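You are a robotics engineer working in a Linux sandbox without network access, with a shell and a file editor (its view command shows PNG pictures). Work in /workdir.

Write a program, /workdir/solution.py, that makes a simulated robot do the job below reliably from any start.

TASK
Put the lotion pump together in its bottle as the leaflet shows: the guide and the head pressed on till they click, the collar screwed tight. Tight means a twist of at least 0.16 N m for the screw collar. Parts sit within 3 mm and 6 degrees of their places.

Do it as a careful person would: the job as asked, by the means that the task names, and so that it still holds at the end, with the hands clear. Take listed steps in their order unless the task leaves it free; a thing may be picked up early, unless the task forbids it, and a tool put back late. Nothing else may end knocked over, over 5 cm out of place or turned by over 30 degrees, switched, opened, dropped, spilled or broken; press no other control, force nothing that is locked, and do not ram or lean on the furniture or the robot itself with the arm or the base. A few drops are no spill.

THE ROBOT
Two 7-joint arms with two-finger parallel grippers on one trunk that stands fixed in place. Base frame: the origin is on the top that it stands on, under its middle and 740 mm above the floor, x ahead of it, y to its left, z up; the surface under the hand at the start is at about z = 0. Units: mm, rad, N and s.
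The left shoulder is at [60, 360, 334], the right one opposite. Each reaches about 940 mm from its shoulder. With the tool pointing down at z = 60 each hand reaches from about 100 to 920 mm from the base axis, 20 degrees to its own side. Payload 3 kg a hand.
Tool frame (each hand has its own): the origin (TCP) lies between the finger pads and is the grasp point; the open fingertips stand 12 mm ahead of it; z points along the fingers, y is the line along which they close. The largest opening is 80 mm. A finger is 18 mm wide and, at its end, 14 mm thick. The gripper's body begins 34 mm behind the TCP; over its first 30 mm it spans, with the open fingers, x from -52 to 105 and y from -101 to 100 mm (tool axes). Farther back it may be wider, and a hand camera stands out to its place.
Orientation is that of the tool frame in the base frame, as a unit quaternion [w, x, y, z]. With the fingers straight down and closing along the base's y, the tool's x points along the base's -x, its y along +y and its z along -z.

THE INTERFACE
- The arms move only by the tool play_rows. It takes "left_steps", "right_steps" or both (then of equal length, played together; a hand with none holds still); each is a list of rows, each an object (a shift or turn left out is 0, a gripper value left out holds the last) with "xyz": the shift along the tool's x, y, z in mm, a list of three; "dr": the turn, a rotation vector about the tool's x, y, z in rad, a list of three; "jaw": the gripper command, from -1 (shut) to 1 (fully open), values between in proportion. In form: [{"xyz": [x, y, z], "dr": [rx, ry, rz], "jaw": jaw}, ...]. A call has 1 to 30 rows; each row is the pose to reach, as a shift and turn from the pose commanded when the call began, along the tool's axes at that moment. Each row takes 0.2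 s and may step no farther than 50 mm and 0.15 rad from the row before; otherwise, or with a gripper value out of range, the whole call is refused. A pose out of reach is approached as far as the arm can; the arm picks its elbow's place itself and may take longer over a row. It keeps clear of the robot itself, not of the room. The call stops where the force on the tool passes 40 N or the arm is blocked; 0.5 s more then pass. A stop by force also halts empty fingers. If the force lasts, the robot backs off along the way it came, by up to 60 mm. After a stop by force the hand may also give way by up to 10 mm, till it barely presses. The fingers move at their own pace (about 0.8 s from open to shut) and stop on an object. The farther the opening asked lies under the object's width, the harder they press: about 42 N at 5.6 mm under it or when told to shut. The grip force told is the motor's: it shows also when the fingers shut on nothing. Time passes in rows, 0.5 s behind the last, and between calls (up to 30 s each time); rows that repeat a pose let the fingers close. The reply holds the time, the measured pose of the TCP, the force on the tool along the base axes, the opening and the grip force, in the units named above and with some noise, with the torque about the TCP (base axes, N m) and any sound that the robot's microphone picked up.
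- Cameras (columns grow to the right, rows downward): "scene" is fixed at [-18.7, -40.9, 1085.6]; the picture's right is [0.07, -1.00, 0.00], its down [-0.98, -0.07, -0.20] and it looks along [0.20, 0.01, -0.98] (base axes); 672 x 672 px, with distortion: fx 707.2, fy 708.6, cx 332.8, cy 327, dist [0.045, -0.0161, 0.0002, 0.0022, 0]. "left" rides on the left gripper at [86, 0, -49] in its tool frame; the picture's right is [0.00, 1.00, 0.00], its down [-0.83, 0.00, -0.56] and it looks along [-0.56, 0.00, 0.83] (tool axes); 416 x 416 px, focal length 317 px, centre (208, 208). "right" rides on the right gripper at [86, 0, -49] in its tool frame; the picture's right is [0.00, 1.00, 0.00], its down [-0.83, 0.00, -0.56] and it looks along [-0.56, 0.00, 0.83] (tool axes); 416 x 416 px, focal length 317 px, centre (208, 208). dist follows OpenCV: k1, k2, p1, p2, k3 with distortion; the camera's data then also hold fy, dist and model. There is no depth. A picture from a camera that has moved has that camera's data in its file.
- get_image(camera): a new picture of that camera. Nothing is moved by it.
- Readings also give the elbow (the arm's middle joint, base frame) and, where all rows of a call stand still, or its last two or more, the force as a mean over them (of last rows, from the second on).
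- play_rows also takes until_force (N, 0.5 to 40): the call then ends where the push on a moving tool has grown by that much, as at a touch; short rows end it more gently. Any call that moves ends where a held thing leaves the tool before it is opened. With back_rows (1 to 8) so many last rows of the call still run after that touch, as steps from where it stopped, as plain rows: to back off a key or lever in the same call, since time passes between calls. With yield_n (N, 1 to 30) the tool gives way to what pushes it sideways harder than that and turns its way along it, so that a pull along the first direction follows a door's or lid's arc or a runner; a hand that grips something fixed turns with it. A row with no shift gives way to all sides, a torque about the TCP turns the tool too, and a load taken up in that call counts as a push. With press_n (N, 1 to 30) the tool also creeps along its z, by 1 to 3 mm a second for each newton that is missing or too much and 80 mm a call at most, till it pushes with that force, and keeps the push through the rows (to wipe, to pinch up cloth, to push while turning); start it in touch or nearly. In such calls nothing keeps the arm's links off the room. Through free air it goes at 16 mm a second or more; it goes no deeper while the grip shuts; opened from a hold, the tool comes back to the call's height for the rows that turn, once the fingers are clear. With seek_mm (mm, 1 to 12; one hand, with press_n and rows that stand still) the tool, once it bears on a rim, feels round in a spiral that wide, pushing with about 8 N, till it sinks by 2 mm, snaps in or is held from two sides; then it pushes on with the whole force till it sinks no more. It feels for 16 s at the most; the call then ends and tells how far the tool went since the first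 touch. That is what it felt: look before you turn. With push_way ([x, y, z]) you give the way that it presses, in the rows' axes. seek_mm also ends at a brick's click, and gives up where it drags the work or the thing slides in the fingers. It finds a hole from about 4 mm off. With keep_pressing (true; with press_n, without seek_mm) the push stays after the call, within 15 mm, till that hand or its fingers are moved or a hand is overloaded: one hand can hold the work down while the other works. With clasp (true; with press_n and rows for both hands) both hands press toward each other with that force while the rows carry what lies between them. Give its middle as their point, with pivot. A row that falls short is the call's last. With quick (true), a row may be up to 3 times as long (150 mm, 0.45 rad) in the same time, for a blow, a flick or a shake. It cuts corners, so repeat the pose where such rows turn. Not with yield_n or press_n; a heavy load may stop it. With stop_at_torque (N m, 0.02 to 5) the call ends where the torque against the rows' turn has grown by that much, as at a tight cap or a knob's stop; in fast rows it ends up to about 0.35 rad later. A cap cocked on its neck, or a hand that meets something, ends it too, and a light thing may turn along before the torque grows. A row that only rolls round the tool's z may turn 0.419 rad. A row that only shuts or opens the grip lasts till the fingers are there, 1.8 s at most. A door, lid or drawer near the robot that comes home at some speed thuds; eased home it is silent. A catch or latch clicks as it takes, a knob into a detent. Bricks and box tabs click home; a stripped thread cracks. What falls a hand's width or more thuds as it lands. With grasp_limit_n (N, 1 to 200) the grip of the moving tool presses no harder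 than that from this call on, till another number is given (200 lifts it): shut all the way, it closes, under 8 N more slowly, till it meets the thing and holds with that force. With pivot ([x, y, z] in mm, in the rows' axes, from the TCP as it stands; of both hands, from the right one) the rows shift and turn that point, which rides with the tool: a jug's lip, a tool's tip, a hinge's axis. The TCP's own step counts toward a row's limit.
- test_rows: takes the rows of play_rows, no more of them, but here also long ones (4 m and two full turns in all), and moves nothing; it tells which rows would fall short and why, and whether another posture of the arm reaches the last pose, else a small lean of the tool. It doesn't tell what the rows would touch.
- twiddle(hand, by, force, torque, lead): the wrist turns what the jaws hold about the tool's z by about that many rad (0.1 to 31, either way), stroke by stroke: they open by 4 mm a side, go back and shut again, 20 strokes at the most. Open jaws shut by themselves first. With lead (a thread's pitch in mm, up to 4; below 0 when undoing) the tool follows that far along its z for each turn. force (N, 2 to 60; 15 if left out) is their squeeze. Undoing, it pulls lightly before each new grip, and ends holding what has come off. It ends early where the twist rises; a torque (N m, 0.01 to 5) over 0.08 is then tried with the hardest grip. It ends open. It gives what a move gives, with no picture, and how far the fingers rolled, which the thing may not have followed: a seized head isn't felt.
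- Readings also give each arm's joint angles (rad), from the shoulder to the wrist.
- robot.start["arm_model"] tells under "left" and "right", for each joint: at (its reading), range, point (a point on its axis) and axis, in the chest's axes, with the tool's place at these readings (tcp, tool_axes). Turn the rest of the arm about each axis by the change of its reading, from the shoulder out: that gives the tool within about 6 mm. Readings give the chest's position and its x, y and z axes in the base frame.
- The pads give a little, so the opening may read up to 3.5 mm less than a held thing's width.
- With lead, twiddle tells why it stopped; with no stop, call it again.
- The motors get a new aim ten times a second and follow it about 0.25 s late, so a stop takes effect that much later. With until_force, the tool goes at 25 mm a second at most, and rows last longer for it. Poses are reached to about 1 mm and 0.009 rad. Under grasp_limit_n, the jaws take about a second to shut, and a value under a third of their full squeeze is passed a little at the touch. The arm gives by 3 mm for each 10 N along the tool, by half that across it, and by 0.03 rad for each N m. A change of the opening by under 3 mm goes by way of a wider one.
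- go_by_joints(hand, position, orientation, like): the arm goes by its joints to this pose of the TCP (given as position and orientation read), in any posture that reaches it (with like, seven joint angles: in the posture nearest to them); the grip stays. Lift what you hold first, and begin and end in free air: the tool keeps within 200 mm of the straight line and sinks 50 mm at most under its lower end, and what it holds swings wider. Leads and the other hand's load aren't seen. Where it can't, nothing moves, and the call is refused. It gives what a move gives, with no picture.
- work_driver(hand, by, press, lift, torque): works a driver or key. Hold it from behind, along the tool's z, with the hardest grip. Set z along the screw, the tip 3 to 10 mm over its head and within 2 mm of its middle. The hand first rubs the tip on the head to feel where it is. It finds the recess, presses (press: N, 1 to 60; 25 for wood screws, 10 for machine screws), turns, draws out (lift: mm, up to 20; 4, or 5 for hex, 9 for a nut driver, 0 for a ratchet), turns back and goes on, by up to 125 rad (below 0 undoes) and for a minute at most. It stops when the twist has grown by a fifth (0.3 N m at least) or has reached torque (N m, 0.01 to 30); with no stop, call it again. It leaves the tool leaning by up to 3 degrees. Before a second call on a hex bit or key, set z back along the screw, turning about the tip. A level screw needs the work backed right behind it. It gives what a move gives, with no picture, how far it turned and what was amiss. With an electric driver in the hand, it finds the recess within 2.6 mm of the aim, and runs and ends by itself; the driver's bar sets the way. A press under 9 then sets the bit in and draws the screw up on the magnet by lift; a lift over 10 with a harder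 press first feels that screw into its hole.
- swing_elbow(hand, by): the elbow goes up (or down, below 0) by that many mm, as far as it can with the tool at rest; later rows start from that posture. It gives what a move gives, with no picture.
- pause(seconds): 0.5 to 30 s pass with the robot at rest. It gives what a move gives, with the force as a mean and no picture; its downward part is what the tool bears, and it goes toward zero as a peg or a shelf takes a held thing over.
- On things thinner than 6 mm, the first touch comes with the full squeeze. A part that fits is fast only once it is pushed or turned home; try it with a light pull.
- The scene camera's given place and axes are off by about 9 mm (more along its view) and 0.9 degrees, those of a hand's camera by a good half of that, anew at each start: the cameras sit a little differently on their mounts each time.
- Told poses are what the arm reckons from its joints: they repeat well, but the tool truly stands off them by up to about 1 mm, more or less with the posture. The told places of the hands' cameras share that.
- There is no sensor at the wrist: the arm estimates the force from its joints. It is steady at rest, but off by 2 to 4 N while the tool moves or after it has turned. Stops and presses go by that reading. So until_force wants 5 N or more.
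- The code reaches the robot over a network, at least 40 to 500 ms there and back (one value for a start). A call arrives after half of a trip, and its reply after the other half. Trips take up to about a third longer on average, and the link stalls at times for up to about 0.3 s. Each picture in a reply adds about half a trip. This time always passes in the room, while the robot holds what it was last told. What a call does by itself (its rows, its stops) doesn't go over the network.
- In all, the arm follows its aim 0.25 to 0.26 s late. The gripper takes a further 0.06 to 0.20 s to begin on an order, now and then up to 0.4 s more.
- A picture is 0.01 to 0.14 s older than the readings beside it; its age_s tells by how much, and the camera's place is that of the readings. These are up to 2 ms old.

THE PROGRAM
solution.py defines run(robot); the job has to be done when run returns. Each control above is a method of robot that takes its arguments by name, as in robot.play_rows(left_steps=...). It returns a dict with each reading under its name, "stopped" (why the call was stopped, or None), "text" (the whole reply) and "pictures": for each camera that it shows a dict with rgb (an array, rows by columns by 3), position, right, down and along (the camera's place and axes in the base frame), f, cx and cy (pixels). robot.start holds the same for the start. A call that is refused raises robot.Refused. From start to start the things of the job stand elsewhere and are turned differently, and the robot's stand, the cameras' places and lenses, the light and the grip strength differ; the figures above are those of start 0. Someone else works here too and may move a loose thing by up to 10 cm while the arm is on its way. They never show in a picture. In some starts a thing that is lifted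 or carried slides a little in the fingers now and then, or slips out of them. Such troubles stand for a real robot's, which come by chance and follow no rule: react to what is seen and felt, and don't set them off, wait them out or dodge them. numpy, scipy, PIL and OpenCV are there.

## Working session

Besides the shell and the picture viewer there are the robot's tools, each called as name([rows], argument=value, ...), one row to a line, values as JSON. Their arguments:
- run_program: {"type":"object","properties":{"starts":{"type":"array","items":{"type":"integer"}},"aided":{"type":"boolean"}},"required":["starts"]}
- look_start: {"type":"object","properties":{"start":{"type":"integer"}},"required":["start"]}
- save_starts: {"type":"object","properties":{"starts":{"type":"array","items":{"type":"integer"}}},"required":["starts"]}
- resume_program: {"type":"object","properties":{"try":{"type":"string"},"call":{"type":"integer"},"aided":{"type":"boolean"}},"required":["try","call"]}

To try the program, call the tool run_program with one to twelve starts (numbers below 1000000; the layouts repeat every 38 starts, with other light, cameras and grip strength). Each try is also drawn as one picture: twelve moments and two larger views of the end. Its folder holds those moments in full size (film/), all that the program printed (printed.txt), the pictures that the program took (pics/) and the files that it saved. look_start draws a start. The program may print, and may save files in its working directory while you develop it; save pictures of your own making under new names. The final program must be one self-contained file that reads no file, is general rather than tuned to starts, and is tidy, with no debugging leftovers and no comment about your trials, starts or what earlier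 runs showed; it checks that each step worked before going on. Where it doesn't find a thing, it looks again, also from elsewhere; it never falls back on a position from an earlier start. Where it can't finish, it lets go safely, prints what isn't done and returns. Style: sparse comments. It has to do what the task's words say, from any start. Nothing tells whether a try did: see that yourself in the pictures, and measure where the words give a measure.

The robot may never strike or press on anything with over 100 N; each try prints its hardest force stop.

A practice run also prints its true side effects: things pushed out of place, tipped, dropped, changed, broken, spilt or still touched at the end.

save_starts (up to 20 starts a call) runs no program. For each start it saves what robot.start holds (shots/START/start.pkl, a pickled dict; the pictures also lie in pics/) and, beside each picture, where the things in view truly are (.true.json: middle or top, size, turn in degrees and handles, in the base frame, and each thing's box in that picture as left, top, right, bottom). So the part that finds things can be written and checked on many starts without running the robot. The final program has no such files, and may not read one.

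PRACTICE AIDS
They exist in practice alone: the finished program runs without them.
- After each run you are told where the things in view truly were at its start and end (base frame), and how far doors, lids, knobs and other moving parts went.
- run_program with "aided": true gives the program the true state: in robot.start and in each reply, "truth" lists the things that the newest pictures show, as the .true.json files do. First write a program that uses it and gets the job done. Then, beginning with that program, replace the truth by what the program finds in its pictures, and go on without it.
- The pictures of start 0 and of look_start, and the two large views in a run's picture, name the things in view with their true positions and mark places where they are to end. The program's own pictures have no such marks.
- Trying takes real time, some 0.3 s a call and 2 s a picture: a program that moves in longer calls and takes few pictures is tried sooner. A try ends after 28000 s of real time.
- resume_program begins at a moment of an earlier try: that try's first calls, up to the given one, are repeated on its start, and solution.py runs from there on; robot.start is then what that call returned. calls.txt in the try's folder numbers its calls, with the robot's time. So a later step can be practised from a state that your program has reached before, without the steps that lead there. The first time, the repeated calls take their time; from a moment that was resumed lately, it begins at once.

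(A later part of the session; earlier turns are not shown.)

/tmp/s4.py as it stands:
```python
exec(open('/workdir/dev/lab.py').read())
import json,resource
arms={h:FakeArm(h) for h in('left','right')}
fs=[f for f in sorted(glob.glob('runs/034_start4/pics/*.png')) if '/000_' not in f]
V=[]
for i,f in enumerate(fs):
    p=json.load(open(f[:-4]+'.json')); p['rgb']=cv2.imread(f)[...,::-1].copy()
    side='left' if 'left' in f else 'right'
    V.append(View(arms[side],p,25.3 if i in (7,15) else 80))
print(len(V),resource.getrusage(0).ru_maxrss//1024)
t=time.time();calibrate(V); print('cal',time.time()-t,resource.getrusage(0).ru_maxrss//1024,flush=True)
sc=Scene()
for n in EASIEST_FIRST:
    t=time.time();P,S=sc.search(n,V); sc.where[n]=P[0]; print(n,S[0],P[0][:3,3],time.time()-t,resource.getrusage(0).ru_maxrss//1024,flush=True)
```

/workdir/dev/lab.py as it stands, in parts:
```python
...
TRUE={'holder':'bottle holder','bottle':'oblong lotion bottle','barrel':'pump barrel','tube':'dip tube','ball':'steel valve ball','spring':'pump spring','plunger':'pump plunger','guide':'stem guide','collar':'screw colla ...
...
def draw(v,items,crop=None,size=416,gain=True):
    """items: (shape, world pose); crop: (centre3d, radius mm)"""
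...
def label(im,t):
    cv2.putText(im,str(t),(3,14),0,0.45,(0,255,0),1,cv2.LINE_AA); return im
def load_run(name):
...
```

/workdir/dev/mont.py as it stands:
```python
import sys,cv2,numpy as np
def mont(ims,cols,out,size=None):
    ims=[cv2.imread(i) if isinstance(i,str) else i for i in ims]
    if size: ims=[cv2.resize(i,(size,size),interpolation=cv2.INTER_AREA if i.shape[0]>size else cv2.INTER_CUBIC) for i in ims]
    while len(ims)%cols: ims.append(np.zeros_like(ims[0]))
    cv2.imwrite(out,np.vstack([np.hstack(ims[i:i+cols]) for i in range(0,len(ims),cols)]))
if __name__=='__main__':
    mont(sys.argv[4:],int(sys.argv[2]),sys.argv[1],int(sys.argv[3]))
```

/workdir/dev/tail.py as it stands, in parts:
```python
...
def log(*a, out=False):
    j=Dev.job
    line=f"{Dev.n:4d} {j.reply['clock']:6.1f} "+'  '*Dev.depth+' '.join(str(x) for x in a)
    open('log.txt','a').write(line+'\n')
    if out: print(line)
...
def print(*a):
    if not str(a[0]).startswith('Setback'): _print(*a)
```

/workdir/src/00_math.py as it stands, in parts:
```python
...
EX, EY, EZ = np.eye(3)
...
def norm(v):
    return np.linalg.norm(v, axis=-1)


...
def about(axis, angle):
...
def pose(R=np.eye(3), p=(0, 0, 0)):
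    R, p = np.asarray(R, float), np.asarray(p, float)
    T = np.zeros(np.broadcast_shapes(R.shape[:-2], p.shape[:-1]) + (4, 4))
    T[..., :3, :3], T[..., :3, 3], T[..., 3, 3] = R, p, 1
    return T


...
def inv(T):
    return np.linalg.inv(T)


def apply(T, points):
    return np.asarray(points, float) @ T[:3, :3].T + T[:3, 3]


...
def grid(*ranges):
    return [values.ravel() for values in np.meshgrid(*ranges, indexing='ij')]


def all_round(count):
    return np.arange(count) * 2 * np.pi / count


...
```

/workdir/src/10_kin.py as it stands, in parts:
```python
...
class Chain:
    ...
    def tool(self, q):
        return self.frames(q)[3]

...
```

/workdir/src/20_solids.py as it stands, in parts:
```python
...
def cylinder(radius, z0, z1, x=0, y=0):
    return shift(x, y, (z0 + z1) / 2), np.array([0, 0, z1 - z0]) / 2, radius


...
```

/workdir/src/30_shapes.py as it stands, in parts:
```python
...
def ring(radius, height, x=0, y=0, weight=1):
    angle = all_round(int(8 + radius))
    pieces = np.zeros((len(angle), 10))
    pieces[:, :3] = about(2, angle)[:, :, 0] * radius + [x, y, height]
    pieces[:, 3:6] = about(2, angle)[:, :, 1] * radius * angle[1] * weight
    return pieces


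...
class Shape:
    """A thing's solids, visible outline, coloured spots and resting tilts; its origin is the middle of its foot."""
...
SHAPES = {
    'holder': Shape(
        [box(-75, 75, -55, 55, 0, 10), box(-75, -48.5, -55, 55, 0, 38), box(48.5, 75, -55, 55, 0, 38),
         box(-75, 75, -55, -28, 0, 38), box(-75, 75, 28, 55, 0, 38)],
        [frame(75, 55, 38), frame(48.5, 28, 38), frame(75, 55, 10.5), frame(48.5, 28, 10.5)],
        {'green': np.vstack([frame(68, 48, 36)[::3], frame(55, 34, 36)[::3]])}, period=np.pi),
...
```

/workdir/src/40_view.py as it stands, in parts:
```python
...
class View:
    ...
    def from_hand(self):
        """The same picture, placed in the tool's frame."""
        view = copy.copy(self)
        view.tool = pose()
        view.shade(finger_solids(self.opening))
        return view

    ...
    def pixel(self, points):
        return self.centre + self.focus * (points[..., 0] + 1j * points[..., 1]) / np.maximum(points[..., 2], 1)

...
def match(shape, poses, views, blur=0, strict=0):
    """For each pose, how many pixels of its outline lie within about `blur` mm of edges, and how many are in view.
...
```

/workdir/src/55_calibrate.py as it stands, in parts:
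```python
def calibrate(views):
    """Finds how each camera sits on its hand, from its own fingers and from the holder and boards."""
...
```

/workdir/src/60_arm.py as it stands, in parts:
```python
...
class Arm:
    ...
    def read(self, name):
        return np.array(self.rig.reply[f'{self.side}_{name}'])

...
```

```bash
cd /workdir && grep -n "insert\|take_aim\|err\[" runs/034_start12/log.txt | sed -n '14,40p' | cut -c1-220; sed -n '100,112p;145,172p' runs/034_start12/log.txt | cut -c1-200; sed -n '672,682p' runs/034_start12/log.txt | cut -c1-260
```

```text
63:  44   98.4       bottle err[ 1.4 -0.6  0.9] z[0.0, 134.0] age0
83:  57  123.6 insert left
88:  59  126.9   take_aim left
95:  64  130.9   = take_aim -> True
96:  64  130.9       bottle err[-0.  -0.8  1.3] z[55.0, 190.0] age0 | holder err[ 0.1 -0.2  0.3] z[0.0, 38.0] age0 held T[-89.4  -0.2  89. ]tilt134.7
119:  77  153.9       barrel err[ 0.4 -0.1 -0.1] z[9.0, 95.0] age0
138:  89  175.5 insert right
143:  91  179.2   take_aim right
150:  96  183.2   = take_aim -> True
151:  96  183.2       barrel err[-1.4 -1.3  6.1] z[159.0, 245.0] age0 | bottle err[ 1.  -0.6 -0.3] z[10.0, 144.0] age0 held T[-29.1  -0.4  78.3]tilt158.1
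210: 150  251.0   take_aim right
217: 155  255.2   = take_aim -> True
218: 155  255.2       barrel err[ 0.  -1.7  5.2] z[155.0, 242.0] age0 | bottle err[ 0.8  0.2 -0.2] z[10.0, 144.0] age0 held T[-27.5  -0.2  79. ]tilt159.3
277: 209  323.2   take_aim right
284: 214  327.6   = take_aim -> True
285: 214  327.6       barrel err[-0.8 -1.6  5.2] z[156.0, 243.0] age0 | bottle err[ 0.4 -0.2 -0.1] z[10.0, 144.0] age0 held T[-26.1  -0.   79.6]tilt160.4
340: 266  392.9   TROUBLE insert the barrel would not go in
361: 277  407.3       barrel err[-0.1  0.3 -0.2] z[0.0, 86.0] age0
382: 291  432.7 insert left
387: 293  436.1   take_aim left
394: 298  440.1   = take_aim -> True
395: 298  440.1       barrel err[-1.7  2.1  4.7] z[157.0, 243.0] age0 | bottle err[-0.   0.5  0.1] z[10.0, 144.0] age0 held T[-14.2   0.5  85.4]tilt169.0
454: 352  507.8   take_aim left
461: 357  511.6   = take_aim -> True
462: 357  511.6       barrel err[-1.   1.9  4.7] z[157.0, 243.0] age0 | bottle err[-0.  -0.   0.1] z[10.0, 144.0] age0 held T[-13.    0.5  85.6]tilt169.8
520: 410  578.6   take_aim left
527: 415  582.5   = take_aim -> True
  67  140.1     . l 21  {'until_force': 6} [164.3 -23.5 138. ] F [-0.6  0.2  0.8] M [-0.02, 0.0, 0.12] o 33.9 STOP row 21 (left hand) F as was asked; the c  
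  67  140.1   = feed -> True
  67  140.1   let_go left
  68  141.8     . l 1 jaw  [164.4 -23.5 137.9] F [-0.7 -0.1  0.2] M [0.01, -0.03, 0.11] o 44.8   
  69  143.2     . l 3   [164.  -23.5 183.3] F [-1.3 -0.4 -1.2] M [0.08, -0.23, -0.32] o 44.8   
  69  143.2 verify bottle
  70  145.6   . go_by_joints l [226.8  22.5 238.1] dq 0.067 o 44.8  
  71  145.6   look v23
  72  147.9   . go_by_joints l [168.7 -19.5 264.5] dq 0.022 o 44.8  
  73  147.9   look v24
  73  147.9   = find_stack [v23,v24] -> True
  73  147.9 fetch barrel
  73  147.9   locate barrel
  93  181.2     . r 3   [208.4   3.  248.6] F [ 1.5 -0.6 -2.1] M [0.13, 0.06, 0.17] o 24.6   
  94  181.2     look v30
  95  183.2     . r 4   [139.5  20.9 248.6] F [ 1.5 -1.6 -2.5] M [0.17, 0.1, 0.08] o 24.6   
  96  183.2     look v31
  96  183.2     = find_stack [v29,v30,v31] -> True
  96  183.2   = take_aim -> True
  96  183.2       barrel err[-1.4 -1.3  6.1] z[159.0, 245.0] age0 | bottle err[ 1.  -0.6 -0.3] z[10.0, 144.0] age0 held T[-29.1  -0.4  78.3]tilt158.1
  97  185.3   . r 3   [165.5 -21.  245.5] F [ 0.6 -0.1 -2. ] M [0.04, 0.02, 0.13] o 24.6   
  98  189.2   . r 16  {'until_force': 6} [166.2 -20.4 205.9] F [ 0.2  0.3 -0.7] M [-0.17, -0.06, 0.02] o 24.6   
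  98  189.2   feed right T[165.9 -20.5 158.3]tilt158.1
  99  195.7     . r 30  {'until_force': 6} [165.7 -20.7 163.7] F [0.3 0.3 1.2] M [0.04, 0.13, -0.05] o 24.6 STOP row 29 (right hand) F as was asked; the   
 100  195.7     look v32
 101  197.2     . r 1   [165.7 -20.6 166.8] F [ 0.6  0.4 -0.2] M [0.05, 0.14, -0.12] o 24.6   
 102  198.1     . r 1   [165.8 -19.7 167.5] F [0.7 0.3 0. ] M [0.07, 0.17, -0.15] o 24.6   
 103  199.8     . r 6  {'until_force': 6} [165.6 -20.4 163.9] F [ 0.4 -1.3  0.8] M [0.05, 0.14, 0.07] o 24.6 STOP row 4 (right hand) F as was asked; the c  
 104  199.8     look v33
 105  201.2     . r 1   [165.7 -20.2 166.3] F [ 0.2 -0.8 -0.8] M [-0.01, 0.11, -0.03] o 24.6   
 106  202.2     . r 1   [166.6 -20.6 167.6] F [-0.4 -1.3 -0.9] M [-0.04, 0.11, -0.01] o 24.6   
 107  203.9     . r 7  {'until_force': 6} [166.  -21.4 163.9] F [0.3 0.2 2.1] M [-0.03, 0.03, 0.09] o 24.6 STOP row 5 (right hand) F as was asked; the c  
 108  203.9     look v34
 109  205.4     . r 1   [165.9 -21.3 166.9] F [ 0.1 -0.3  0.5] M [0.01, -0.23, 0.06] o 24.6   
 110  206.3     . r 1   [166.2 -19.5 167.6] F [-0.2 -0.6  1. ] M [0.07, -0.24, 0.04] o 24.6   
 111  208.2     . r 7  {'until_force': 6} [166.2 -19.8 164.1] F [-1.2 -0.4  0.8] M [0.03, 0.02, 0.08] o 24.6 STOP row 5 (right hand) F as was asked; the c  
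 112  208.2     look v35
 113  209.6     . r 1   [166.5 -19.8 167.2] F [-0.7 -0.1 -1.1] M [0.03, -0.01, -0.04] o 24.6   
 114  210.6     . r 1   [165.  -20.9 167.9] F [-0.6 -0.3 -1.2] M [0.06, 0.03, -0.03] o 24.6   
 115  212.4     . r 7  {'until_force': 6} [165.  -20.2 163.9] F [-0.9 -1.1  1.3] M [0.05, -0.11, 0.28] o 24.6 STOP row 5 (right hand) F as was asked; the c  
 116  212.4     look v36
 518  724.0     . l 1 jaw  [394.8 394.9  84.7] F [ 0.  -1.7  0.6] M [-0.15, -0.15, -0.06] o 18.8   
 519  725.2     . l 2   [395.  394.8  92.7] F [ 0.1 -1.  -0.3] M [-0.04, 0.0, -0.29] o 18.8   
 520  726.4     . l 2   [416.5 394.5 126.7] F [ 1.   0.2 -0.3] M [-0.11, -0.01, -0.28] o 18.8   
 520  726.4 = fetch -> left
 520  726.4 insert left
 520  726.4   hover left arr(24, 4, 4) 86.00 arr(24,)
 522  734.5     . l 26   [-254.4 -190.9  458.1] F [ 0.6  2.2 -1.1] M [-0.02, -0.25, 0.28] o 0.0   SHORT  far as the arm can: row 25 (row 25: the arm is stretched; short by 19.0 mm and 0.017 rad)
 522  734.5     TROUBLE hover a move fell short (out of reach)
 522  734.5 recover
 523  737.5   . l 30   [-92.9 -51.8 380. ] F [-0.5  1.3  0.6] M [-0.36, -0.12, 0.38] o 0.0   SHORT rm can: row 8 (row 8: the arm would meet the robot's body; short by 28.0 mm and 0.035 rad)
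 523  737.5   TROUBLE recover a move fell short (out of reach)
```

```bash
cd /workdir && grep -h "pick barrel" runs/034_start12/log.txt; cat dev/aimov.py; python3 dev/aimov.py 034_12 29 30 31 32; grep -h "err\[.*|" runs/034_start*/log.txt | awk '{$1="";$2="";print}' | sed 's/z\[[^]]*\] age[0-9]*//g' | sort | cut -c1-110 | awk 'NR%2==0' | head -60
```

```text
  77  153.9   pick barrel Hold(1.1,right,w26,at[ 0.   0.  88.3],z[-0.38, 0.0, -0.92])
 277  407.3   pick barrel Hold(1.0,left,w26,at[ 0.   0.  87.2],z[-0.14, -0.14, -0.98])
 479  662.3   pick barrel Hold(0.9,left,w26,at[ 0.   0.  87.2],z[0.1, 0.17, -0.98])
exec(open('/workdir/dev/lab.py').read())
V=load_run(sys.argv[1]); ks=[int(a) for a in sys.argv[2:]]
views=[V[k] for k in ks]
job=Job.__new__(Job); job.scene=Scene(); job.scene.where=dict(views[0].where); job.stack=views[0].stack
arm=views[0].arm; arm.part,arm.held=views[0].part,views[0].held; onto=PARTS[arm.part].onto
print('before',job.scene.where[onto][:3,3],arm.held[:3,3]); job.find_stack(views); print('stack',job.scene.where[onto][:3,3])
job.scene.shade(views,onto); T=eased(SHAPES[onto],job.scene.where[onto],views,[.7,.7,.4,0,0,0]); print('eased',T[:3,3])
for v in views: print(v.k,v.T[:3,3],eased(SHAPES[onto],T,[v],[2,2,0,0,0,0])[:3,3])
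job.check_hold(arm,views); print(arm.held[:3,3],(views[0].tool@arm.held)[:3,2],views[0].tool[:3,:3])
ims=[label(draw(v,[(SHAPES[onto],T)],(apply(T,SHAPES[onto].height*EZ),28),400),v.k) for v in views]
v=views[-1].from_hand(); ims.append(draw(v,[(SHAPES[arm.part],arm.held)],(SHAPES[arm.part].centre(arm.held),SHAPES[arm.part].size*1.3),400))
mont(ims,4,'view/a.png')
before [164.3  -22.43   9.42] [-33.17  -0.    80.81]
stack [164.76 -22.68  10.11]
eased [165.09 -22.56  10.18]
29 [138.93 -79.28 333.66] [164.65 -22.66  10.18]
30 [182.63 -53.88 333.46] [165.24 -22.69  10.18]
31 [113.83 -36.18 333.56] [164.56 -22.32  10.18]
32 [140.25 -78.55 247.96] [165.67 -21.54  10.18]
[-37.08   0.9   75.16] [-0.03 -0.1   0.99] [[-0.36 -0.92 -0.15]
 [-0.85  0.39 -0.35]
 [ 0.38 -0.   -0.93]]
  ball err[ 0.5 1.1 -1.2]  | barrel err[0.2 0.7 1.9]  held T[-9.3 0. 14.9]tilt146.3
  ball err[-0.1 0.7 2. ]  | barrel err[0.2 0.7 1. ]  held T[ 0.4 0. 13.1]tilt179.9
  ball err[-0.4 -0.3 1.1]  | barrel err[-0.3 0. 1.3]  held T[-0. 0. 13.]tilt179.9
  ball err[0.4 0.5 1.2]  | barrel err[ 0.1 -0.1 1.5]  held T[-9. -0. 14.]tilt146.1
  barrel err[ 0. -1.7 5.2]  | bottle err[ 0.8 0.2 -0.2]  held T[-27.5 -0.2 79. ]tilt159.3
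  barrel err[ 0.1 -0.9 1. ]  | bottle err[-0.7 0.3 0.4]  held T[-49. -0. 74.1]tilt146.5
  barrel err[-0. 0.3 1.4]  | bottle err[ 0.7 -1. -0. ]  held T[-48.6 -0.1 72.6]tilt146.2
  barrel err[-0.2 0.4 1.7]  | bottle err[0.1 0.6 0.1]  held T[-15.8 0.1 85.5]tilt169.5
  barrel err[-0.6 0.5 4.3]  | bottle err[-0.6 0.1 0.6]  held T[-29.8 -0. 82.5]tilt160.0
  barrel err[-1. 1.9 4.7]  | bottle err[-0. -0. 0.1]  held T[-13. 0.5 85.6]tilt169.8
  barrel err[-1.2 0.7 1.5]  | bottle err[-0.3 0.3 0.1]  held T[-16.2 -0.4 85.9]tilt169.3
  barrel err[-1.4 -1.3 6.1]  | bottle err[ 1. -0.6 -0.3]  held T[-29.1 -0.4 78.3]tilt158.1
  barrel err[0.3 0.6 4.4]  | bottle err[-0.5 0.3 0.2]  held T[-31.4 0. 82.2]tilt159.1
  bottle err[ 0.1 -0.3 1. ]  | holder err[ 0.9 -0.1 0.3]  held T[-48.7 -0.1 117.2]tilt157.2
  bottle err[-0. -0.8 1.3]  | holder err[ 0.1 -0.2 0.3]  held T[-89.4 -0.2 89. ]tilt134.7
  bottle err[-0.4 -0.2 2. ]  | holder err[ 0.5 -0.2 0.4]  held T[-71. -0.3 105. ]tilt146.0
  bottle err[0.2 0.5 1.4]  | holder err[-0.9 0.6 0.5]  held T[-48.7 0.3 116.6]tilt157.3
  bottle err[1.3 0.2 0.2]  | holder err[1.6 0.5 0.6]  held T[-126.7 -0.5 29.2]tilt102.1
  collar err[ 0.5 -0.3 0.8]  | guide err[ 0.4 -0.4 1.1]  held T[-15.2 -0. 22.4]tilt146.2
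  collar err[-0. 0.3 0.4]  | guide err[0.8 0.4 0.7]  held T[-7.8 -0. 19.9]tilt146.8
  collar err[-0.3 -0.2 0.3]  | guide err[-1.1 -0.4 0.2]  held T[-16.9 -0.1 13.6]tilt134.9
  collar err[-0.8 0.4 1.5]  | guide err[-0.6 1.5 0.2]  held T[-14. -0. 22.9]tilt146.9
  guide err[ 0.1 -0.4 1.2]  | plunger err[-0.5 0.4 -0.2]  held T[-6.3 0. 22.4]tilt168.8
  guide err[ 0.9 -0.1 1.8]  | plunger err[ 0.7 -0.4 1.1]  held T[-13. 0. 20.5]tilt146.1
  guide err[0.2 0.6 2.4]  | plunger err[-0.5 0. 0.1]  held T[-16.5 -0. 18.9]tilt134.7
  guide err[0.6 0.6 1.2]  | plunger err[0.1 0.7 0.7]  held T[-10.9 0.1 20.9]tilt157.0
  guide err[0.9 0.1 0.6]  | plunger err[-0. -0.1 -0. ]  held T[-7.3 -0. 22. ]tilt168.5
  plunger err[ 0.3 0.6 -0.6]  | barrel err[-0.6 -0.1 1.1]  held T[-30.5 0.2 44.3]tilt145.4
  plunger err[ 0.5 -0.2 -1.2]  | barrel err[ 0.6 -0.7 1.3]  held T[-20.1 0.1 50.7]tilt157.2
  plunger err[ 1.2 -0.7 -0.1]  | barrel err[0. 0.1 1.1]  held T[-30.3 -0.2 44.3]tilt145.5
  plunger err[-0. -0.5 -0.5]  | barrel err[-0.7 0.4 1.4]  held T[-21. 0.1 49.6]tilt156.6
  spring err[ 0.3 -0.8 1.4]  | barrel err[-0.7 0.6 1. ]  held T[-13.2 0.1 31.5]tilt157.5
  spring err[ 0.8 -0.2 1.2]  | barrel err[ 0.1 -0.6 1.6]  held T[-13.8 0. 31.7]tilt157.7
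  spring err[-1.3 3.6 6.4]  | barrel err[0.6 0. 0.7]  held T[-6.5 -0.6 39.4]tilt160.8
  spring err[0.5 0.4 0.8]  | barrel err[0.4 1.1 1.7]  held T[-18.2 0. 28.8]tilt146.7
  spring err[1.3 0.4 1. ]  | barrel err[0.6 0.1 1.5]  held T[-18.9 -0. 28.1]tilt146.3
  tube err[ 0.8 -0.8 1. ]  | barrel err[0.2 0.8 1.5]  held T[-47.6 0.1 70. ]tilt146.1
  tube err[ 1.1 -0.5 0.3]  | barrel err[ 1.3 -0.3 0.3]  held T[-66.9 -0. 49.5]tilt123.8
  tube err[-0.1 -0.2 0. ]  | barrel err[0.4 0.3 0.3]  held T[-66.3 0. 49.5]tilt123.7
  tube err[0.1 0.6 0.6]  | barrel err[ 1. -0.6 0.8]  held T[-20.7 0.4 80.9]tilt169.0
```

View /workdir/view/a.png

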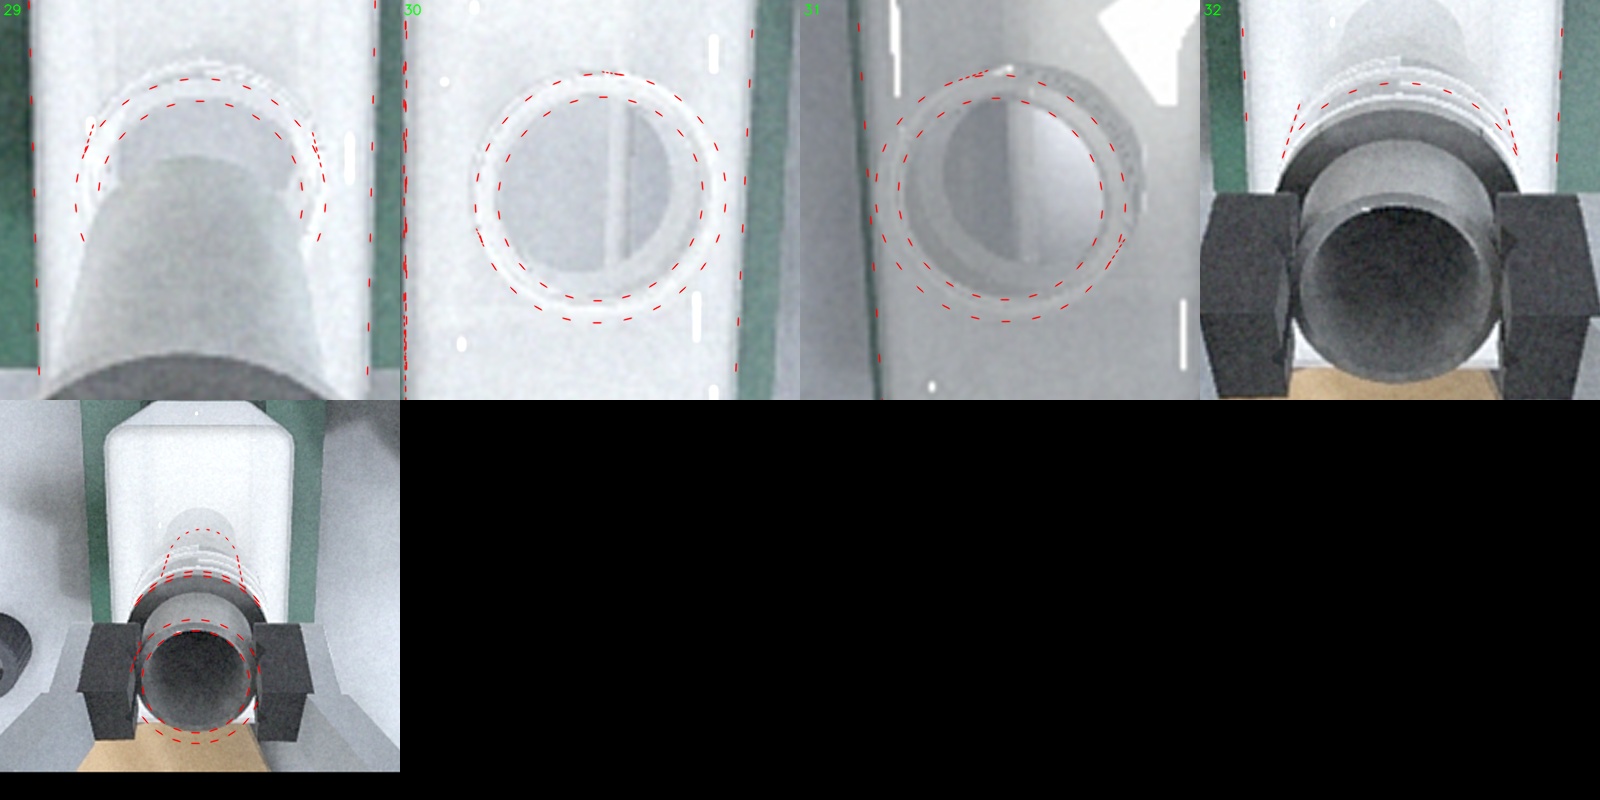

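```bash
cd /workdir && cat > dev/slide.py <<'E'
exec(open('/workdir/dev/lab.py').read())
np.set_printoptions(precision=1)
def err(name,T,t):
    h=apply(T,SHAPES[name].hull); c=(h.min(0)+h.max(0))/2
    if name=='head': c=apply(T,[20.5,0,12])
    return c-t['centre']
for d in sorted(glob.glob(f'runs/{sys.argv[1]}_start*')):
    try: V=load_run(d[5:].replace('start',''))
    except FileNotFoundError: continue
    last=None; out=[]
    for k,x in enumerate(V.raw):
        if x['part'] and x['part']!=last:
            v=V[k]; t=v.truth.get(TRUE[v.part])
            if t: 
                e=err(v.part,v.tool@v.held,t)-[0,0,1]
                if norm(e)>1.8: out.append(f'{v.part} v{k} {e}')
            del V[k]
        last=x['part']
    print(d,*out)
E
python3 dev/slide.py 034; grep -c "slipped\| o 0.0 " runs/034_start*/log.txt | tr '\n' ' '
cat > /tmp/m.py <<'E'
exec(open('/workdir/dev/lab.py').read())
ims=[]
for r in ('034_12','034_0','034_3','034_17'):
    V=load_run(r); k=[k for k,x in enumerate(V.raw) if x['part']=='barrel'][1]
    v=V[k]; held=v.held; v=v.from_hand()
    ims.append(label(draw(v,[(SHAPES['barrel'],held)],(apply(held,80*EZ),26),400),r))
mont(ims,4,'view/a.png')
E
python3 /tmp/m.py
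```

```text
runs/034_start0 plunger v62 [ 1.6 -0.6 -1.7]
runs/034_start1 bottle v20 [2.2 0.7 4.6] spring v54 [ 0.5  0.2 11.3] plunger v62 [1.1 0.2 6.4] collar v80 [ 1.2  1.1 -1. ]
runs/034_start11 tube v38 [ 0.9  1.5 -1.2] spring v54 [ 0.2  2.2 -0.5] plunger v62 [-0.8  0.5 -1.8] collar v80 [0.3 2.3 0.4]
runs/034_start12 barrel v79 [ 0.5 -0.1  3.8]
runs/034_start17 tube v38 [-1.4  1.  -0.5] plunger v62 [-1.   1.  -1.3]
runs/034_start18 ball v62 [ 1.4 -1.1 -0.5]
runs/034_start2 barrel v71 [-0.4  0.7  2.8] ball v104 [ 1.   0.2 -2.4]
runs/034_start21
runs/034_start24 plunger v62 [-0.5 -0.7 -1.9] guide v71 [-1.5  0.6  2.1]
runs/034_start3 ball v46 [ 1.6  0.8 -1. ] plunger v67 [ 1.2 -1.2 -1.6]
runs/034_start8
runs/034_start0/log.txt:0 runs/034_start1/log.txt:0 runs/034_start11/log.txt:0 runs/034_start12/log.txt:7 runs/034_start17/log.txt:0 runs/034_start18/log.txt:0 runs/034_start2/log.txt:26 runs/034_start21/log.txt:0 runs/034_start24/log.txt:0 runs/034_start3/log.txt:0 runs/034_start4/log.txt:0 runs/034_start8/log.txt:3 
```

View /workdir/view/a.png

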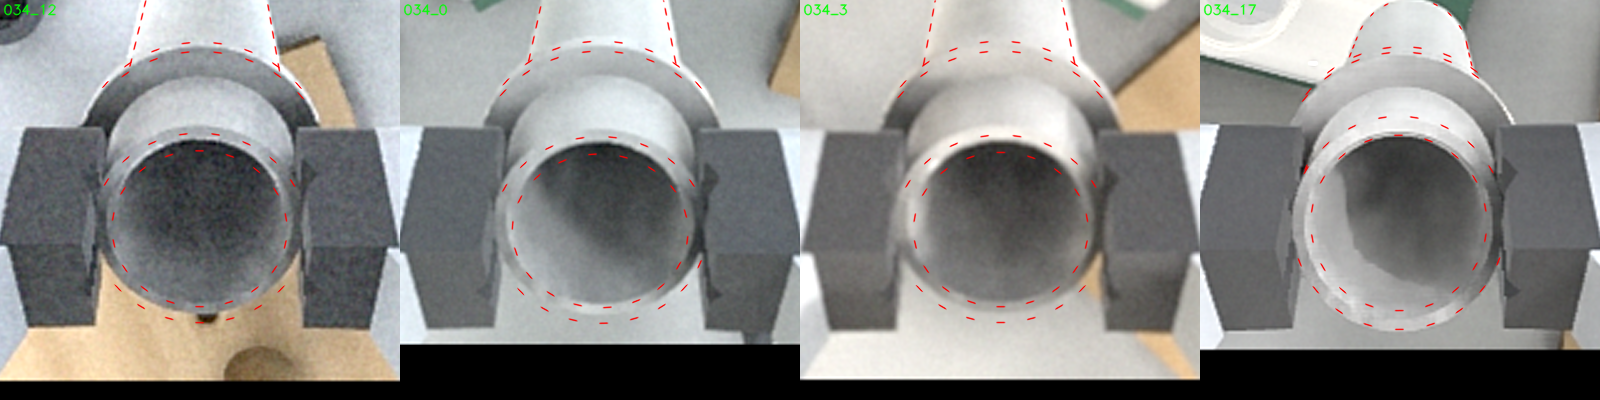

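```bash
cd /workdir && cat > dev/inhand.py <<'E'
exec(open('/workdir/dev/lab.py').read())
ims=[]
for a in sys.argv[1:]:
    r,part=a.split(':')
    V=load_run(r); k=[k for k,x in enumerate(V.raw) if x['part']==part][1]
    v=V[k]; held=v.held; v=v.from_hand(); sh=SHAPES[part]
    ims.append(label(draw(v,[(sh,held)],(apply(held,0.7*sh.height*EZ),min(sh.size*1.25,38)),400),a))
mont(ims,4,'view/a.png')
E
python3 dev/inhand.py 034_0:tube 034_0:spring 034_1:spring 034_0:plunger 034_1:plunger 034_0:guide 034_3:guide 034_0:collar 034_3:collar 032_0:head 034_0:ball 034_0:bottle
```

```text
(no output)
```

View /workdir/view/a.png

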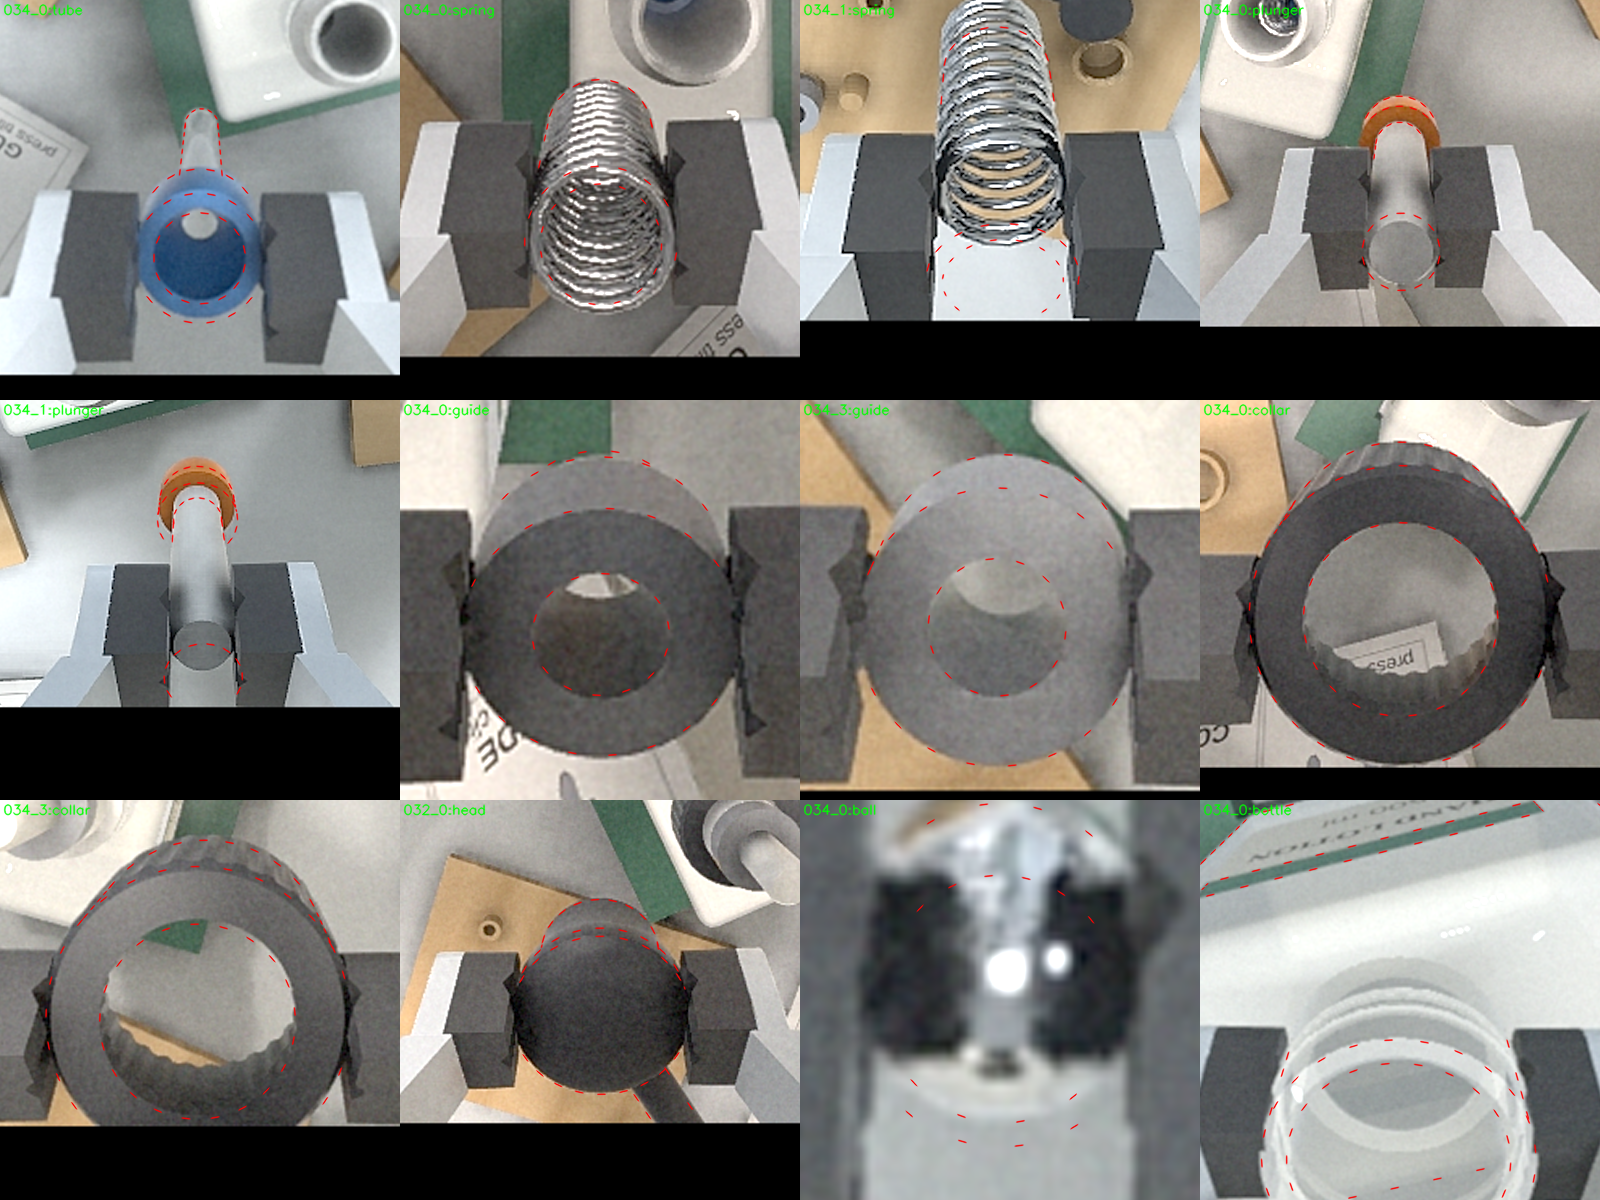

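```bash
cd /workdir && cat > /tmp/m.py <<'E'
exec(open('/workdir/dev/lab.py').read())
for part,h,rs in (('barrel',86,np.arange(10,14,.1)),('tube',76,np.arange(6,11,.1)),('plunger',62,np.arange(4,7,.1)),('barrel',73,np.arange(15.5,19,.1))):
  print(part,h)
  for r in ('034_0','034_3','034_17','034_18','034_21','034_24','034_11'):
    V=load_run(r); ks=[k for k,x in enumerate(V.raw) if x['part']==part][:3]
    vs=[V[k].from_hand() for k in ks]; held=V[ks[0]].held
    dx,dy=grid(np.arange(-1.6,1.61,.1),np.arange(-1.6,1.61,.1)); P=held@pose(p=np.c_[dx,dy,0*dx])
    sc=[]
    for rad in rs:
        rg=np.vstack([ring(rad,h)]); sh=Shape([cylinder(1,0,1)] if h!=73 else [cylinder(13,73,86)],[rg],{})
        f,t=match(sh,P,vs); k=np.argmax(f/t); sc.append((f[k]/t[k],rad,dx[k],dy[k]))
    sc=np.array(sc); s=np.convolve(sc[:,0],[.25,.5,.25],'same'); pk=[i for i in range(2,len(s)-2) if s[i]==s[max(i-4,0):i+5].max() and s[i]>0.3]
    print('  ',r,[f'r{sc[i,1]:.1f}:{s[i]:.2f}({sc[i,2]:.1f},{sc[i,3]:.1f})' for i in pk])
E
python3 /tmp/m.py
```

```text
barrel 86
   034_0 ['r11.2:0.64(-1.0,-0.2)', 'r11.9:0.60(-0.7,0.7)']
   034_3 ['r11.2:0.68(-1.1,0.1)', 'r12.0:0.69(-0.1,0.1)', 'r12.9:0.70(-1.3,0.0)']
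   034_17 ['r10.2:0.55(-0.5,-0.1)', 'r11.3:0.65(0.7,0.0)', 'r11.9:0.61(1.4,-0.3)']
   034_18 ['r11.3:0.54(0.2,-0.1)', 'r12.1:0.62(0.7,-0.9)', 'r13.1:0.72(0.0,0.1)']
   034_21 ['r12.0:0.67(0.9,0.1)', 'r12.9:0.67(-0.3,0.0)']
   034_24 ['r11.9:0.71(1.3,0.6)', 'r13.0:0.70(0.4,0.0)']
   034_11 ['r12.0:0.81(0.2,0.6)']
tube 76
   034_0 ['r7.1:0.85(-0.6,0.4)', 'r8.5:0.65(0.6,-0.9)', 'r9.9:0.83(-0.6,0.3)']
   034_3 ['r7.1:0.61(0.2,0.2)', 'r8.4:0.63(-0.5,1.6)', 'r9.8:0.74(0.1,0.0)']
   034_17 ['r7.2:0.88(0.2,-0.4)', 'r8.5:0.75(0.0,1.2)', 'r10.0:0.80(0.3,-0.4)']
   034_18 ['r7.1:0.94(0.1,0.1)', 'r8.4:0.59(0.3,1.6)', 'r10.1:0.64(0.3,0.0)']
   034_21 ['r7.1:0.60(-0.4,-0.2)', 'r8.4:0.64(1.1,0.3)', 'r9.9:0.88(-0.6,0.0)']
   034_24 ['r7.1:0.77(-0.2,0.1)', 'r8.6:0.63(0.5,-1.2)', 'r9.9:0.87(-0.1,0.2)']
   034_11 ['r7.2:0.74(0.0,0.0)', 'r8.4:0.79(-0.3,1.6)', 'r9.9:0.76(-0.1,0.0)']
plunger 62
   034_0 ['r4.9:0.73(0.1,0.0)']
   034_3 ['r4.9:0.66(1.0,-0.1)']
   034_17 ['r5.1:0.55(1.0,-0.9)']
   034_18 ['r4.8:0.49(-0.5,-0.8)', 'r5.7:0.39(-0.9,-1.6)']
   034_21 ['r4.9:0.69(1.5,0.7)', 'r6.1:0.47(0.5,0.3)']
   034_24 ['r4.9:0.69(1.4,0.0)']
   034_11 ['r4.5:0.34(1.6,-1.4)', 'r6.1:0.43(1.1,-0.9)']
barrel 73
   034_0 ['r16.9:0.81(-1.4,-0.2)', 'r17.6:0.81(-0.6,0.0)', 'r18.2:0.81(0.0,0.0)', 'r18.7:0.80(0.6,-0.3)']
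   034_3 ['r16.9:0.60(-1.6,0.1)', 'r18.2:0.64(-0.3,0.5)', 'r18.7:0.64(0.5,0.5)']
   034_17 ['r16.9:0.82(-0.3,-0.4)', 'r18.3:0.83(1.1,-0.4)']
   034_18 ['r15.8:0.47(-1.6,1.3)', 'r17.7:0.46(0.0,0.0)', 'r18.3:0.47(0.3,-0.8)']
   034_21 ['r16.4:0.47(-1.4,-0.6)', 'r17.7:0.60(-0.3,0.0)']
   034_24 ['r17.3:0.54(0.2,0.0)', 'r18.2:0.60(1.1,0.5)']
   034_11 ['r16.8:0.79(-0.8,-0.6)', 'r17.8:0.79(0.1,0.2)']
```

```bash
cd /workdir && cat > dev/bore.py <<'E'
exec(open('/workdir/dev/lab.py').read())
import re
def bores(pattern):
    for d in sorted(glob.glob(f'runs/{pattern}')):
        try: V=load_run(d[5:].replace('start',''))
        except FileNotFoundError: continue
        t=open(d+'/log.txt').read()
        for m in re.finditer(r'verify (tube|ball|spring)\n(?:.*\n)*?.*look v(\d+)',t):
            yield d[5:].replace('start',''),m[1],V[int(m[2])]
if __name__=='__main__':
    ims=[]
    for r,part,v in bores(sys.argv[1]):
        T=v.where['barrel']; ims.append(label(draw(v,[],(apply(T,40*EZ),19),130),r[4:]+part[:2]))
    mont(ims,12,'view/a.png')
E
python3 dev/bore.py '034_*'
```

```text
(no output)
```

View /workdir/view/a.png

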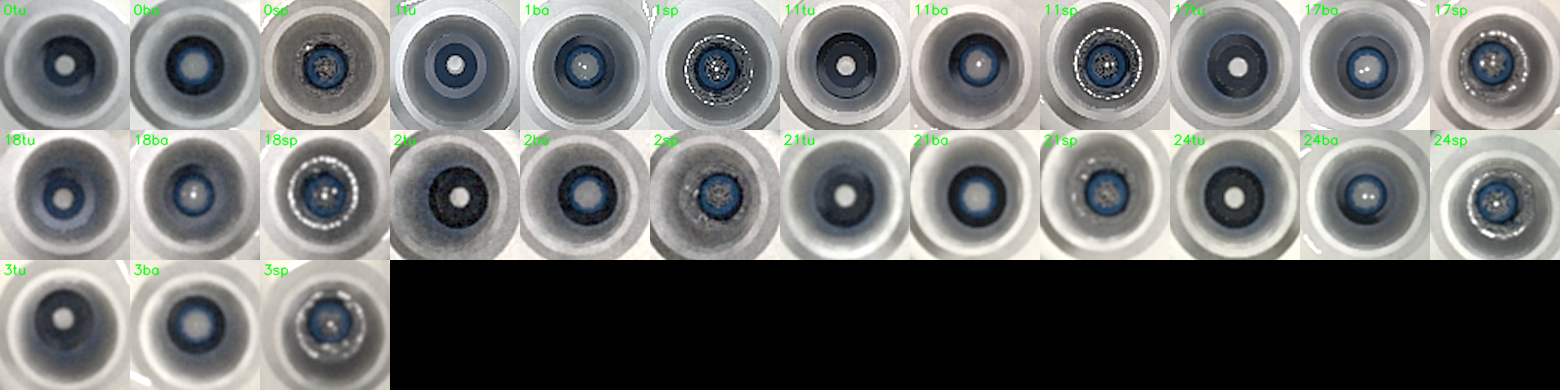

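```bash
cd /workdir && cat > /tmp/m.py <<'E'
__name__='x'
exec(open('/workdir/dev/bore.py').read())
def bore_rings(view,T):
    logs=np.log(view.rgb.astype(float)+8)
    def rings(centre,radii):
        px=view.pixel(apply(inv(view.T),centre+np.multiply.outer(radii,about(2,all_round(48))@EX)))
        return np.stack([map_coordinates(logs[...,c],[px.imag,px.real],order=1,mode='nearest') for c in range(3)],-1)
    x,y=grid(*2*[np.arange(-2.5,2.6,0.25)])
    centres=apply(T,20*EZ)+np.c_[x,y,0*x]
    c=min(centres,key=lambda c:rings(c,np.arange(1,7.)).std(1).sum())
    return rings(c,np.arange(14.))
np.set_printoptions(precision=0)
rows=[]
for r,part,v in bores('034_*'):
    R=bore_rings(v,v.where['barrel']); L=R.mean(-1); l=L.mean(1); b=(R[...,2]-R[...,0]).mean(1); tex=np.abs(L-(np.roll(L,2,1)+np.roll(L,-2,1))/2).mean(1)
    rows.append((part,r,' '.join(f'{x:4.0f}' for x in 100*(l-l[1])[2:]),'|',' '.join(f'{x:3.0f}' for x in 100*(b-b[13])[3:12]),'|',' '.join(f'{x:2.0f}' for x in 100*tex[7:])))
for r in sorted(rows): print(f'{r[0][:2]} {r[1][4:]:3}',*r[2:])
E
python3 /tmp/m.py
```

```text
ba 0     -6  -11  -29  -83 -122 -152 -158 -156  -67  -44  -48  -43 |  -1  16  66  73  30   7  18  10   7 | 14  8 10  3  2  3  3
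ba 1      3   -8  -20  -85 -120 -118  -77  -84  -52  -45  -46  -38 |  -2  17  84  84  40  20  24  16  11 | 10  6  9  5  2  2  3
ba 11   -24  -30  -48 -106 -141 -136 -125 -130  -73  -60  -63  -54 |   3  21  75  78  28  14  15  13  10 |  8  8  8  5  3  3  4
ba 17    -5  -16  -30  -94 -132 -120  -93  -97  -69  -51  -56  -50 |  -2  15  75  80  26  11  12  11   8 |  5  4  5  7  2  2  2
ba 18   -37  -45  -64 -110 -148 -113  -89  -91  -77  -78  -80  -76 |   0  17  59  75  29  14  15  12   9 |  6  5  6  3  4  3  5
ba 2     -8  -12  -25  -85 -129 -155 -156 -162  -72  -41  -45  -36 |   1  18  69  78  31  13  19  13   9 | 15 13 17  6  3  4  5
ba 21    -6  -12  -29  -82 -122 -155 -166 -161  -69  -46  -49  -41 |  -0  15  61  72  29   8  14  12  10 |  5  4  4  4  3  2  3
ba 24   -22  -28  -47  -97 -141 -123  -99 -100  -62  -58  -61  -52 |   0  17  63  78  30  13  15  11   8 |  6  5  5  3  2  2  2
ba 3     -5  -11  -29  -70 -112 -137 -136 -116  -55  -38  -38  -29 |   1  16  48  65  40  18  15  10   7 |  7  5  6  3  3  3  4
sp 0    -17  -11  -32  -31  -70  -93  -16   15   13   10   15   16 |  17  60  88  80  31  10   3   1   1 | 19 31 19 15 10  4  4
sp 1     10  -12  -15  -15  -51  -70    4   22   54   36   32   37 |   9  57 100  83  33  15   8   4   4 | 16 24 26 31 19  8  3
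sp 11   -12  -22  -46  -42  -86  -82  -16  -14   22   40   -2    5 |  11  56  90  87  42  15  10   2  -0 | 16 21 25 28 19  6  3
sp 17   -20  -23  -50  -63  -96 -100  -45  -13    6    1   -6  -10 |  10  45  85  83  32   9   4   3   2 | 11 12 16 21 14  6  4
sp 18   -62  -66  -85 -101 -128 -114  -85  -46   -6   -7  -45  -63 |  11  42  76  80  34  12   4   2   1 | 13 13 13 14 12 11  4
sp 2     -9  -10  -21  -41  -75  -93  -24    0   -0   12   13   10 |  13  50  92  81  30   9   5   5   4 | 19 22 15  9  9  4  8
sp 21   -15  -16  -31  -51  -79  -94  -30   -4   -1    5    2    5 |  10  45  88  81  33   8   3   2   2 |  8 11  9  7  8  5  4
sp 24   -34  -32  -50  -66 -100  -88  -40   -8   -6  -11  -12  -14 |  12  42  77  79  35  11   6   4   2 | 13 13 17 18 11 10  4
sp 3    -43  -51  -66  -80 -101  -95  -58  -25   -4   -5  -23  -31 |  13  40  71  66  27   7   2   0  -0 | 15 21 16 23 14  7  5
tu 0      1  -47 -152 -151 -152 -134 -127 -128  -96  -78  -79  -73 |  -2  29  36  36  21  12  13  13  11 |  7 10  8  5  3  3  3
tu 1    -19 -152 -171 -171 -174 -152  -84  -87 -100 -123 -121 -113 |  35  55  58  58  42   6   6  13  18 | 15  3  2  9  3  2  2
tu 11    -9 -107 -171 -164 -166 -153 -164 -166 -143  -87  -91  -82 |  -1  22  25  26  18  11  12  21  13 | 13  9  8 17  3  3  3
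tu 17     3  -65 -153 -149 -150 -141 -157 -161 -113  -89  -95  -89 |  -7  10  14  14  10   7  13  18  16 | 12  6  6  8  2  3  3
tu 18    -4  -49 -126 -128 -126  -80  -58  -60  -65  -68  -68  -58 |   0  46  59  52  24  12  11  12  13 |  5  5  4  5  3  4  4
tu 2     -3  -64 -182 -174 -175 -173 -196 -195 -115  -91  -92  -83 |  -8   7   9  11   7  -0   6  14  10 | 12 17 17 11  5  5  6
tu 21    -2  -42 -137 -155 -155 -151 -153 -145 -102  -86  -85  -73 |  -6   6  18  21  17  14  22  19  16 |  7  8  7  3  3  3  3
tu 24     1  -47 -158 -155 -157 -161 -187 -189 -112  -80  -82  -71 |  -7   2   9  12  12  11  17  17  13 | 11  5  5  5  3  3  2
tu 3     -4  -44 -132 -150 -149 -144 -142 -117  -80  -65  -58  -47 |  -6   7  20  21  16   9   5   6   6 |  5  4  4  5  4  4  4
```

```bash
cd /workdir && cat > /tmp/s5.py <<'E'
s=open('/tmp/s4.py').read()
exec(s[:s.index('t=time.time();calibrate')])
import tracemalloc; tracemalloc.start()
_m=match; big=[0]
def match(shape,poses,views,*a,**k):
    tracemalloc.reset_peak(); c=tracemalloc.get_traced_memory()[0]; r=_m(shape,poses,views,*a,**k); p=tracemalloc.get_traced_memory()[1]
    if p-c>40e6: print(len(poses),len(shape.pieces),c>>20,p>>20)
    return r
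calibrate(V); print([k for k in V[0].maps],[(m.dtype,m.shape) for m in V[0].maps.values()][:3], tracemalloc.get_traced_memory())
E
python3 /tmp/s5.py
```

```text
16 131
1328 192 79 129
3132 217 171 257
2923 212 174 251
3132 217 178 265
2923 212 178 255
[(0, False), (4.0, False), (2.0, False), (1.0, False), 'green', 'blue', 'orange', 'wood', 'dark', 'glinting', 'edgy', (5.656854249492381, False), (2.8284271247461903, False), (1.4142135623730951, False)] [(dtype('complex64'), (416, 416)), (dtype('complex64'), (416, 416)), (dtype('complex64'), (416, 416))] (187188241, 198292541)
```

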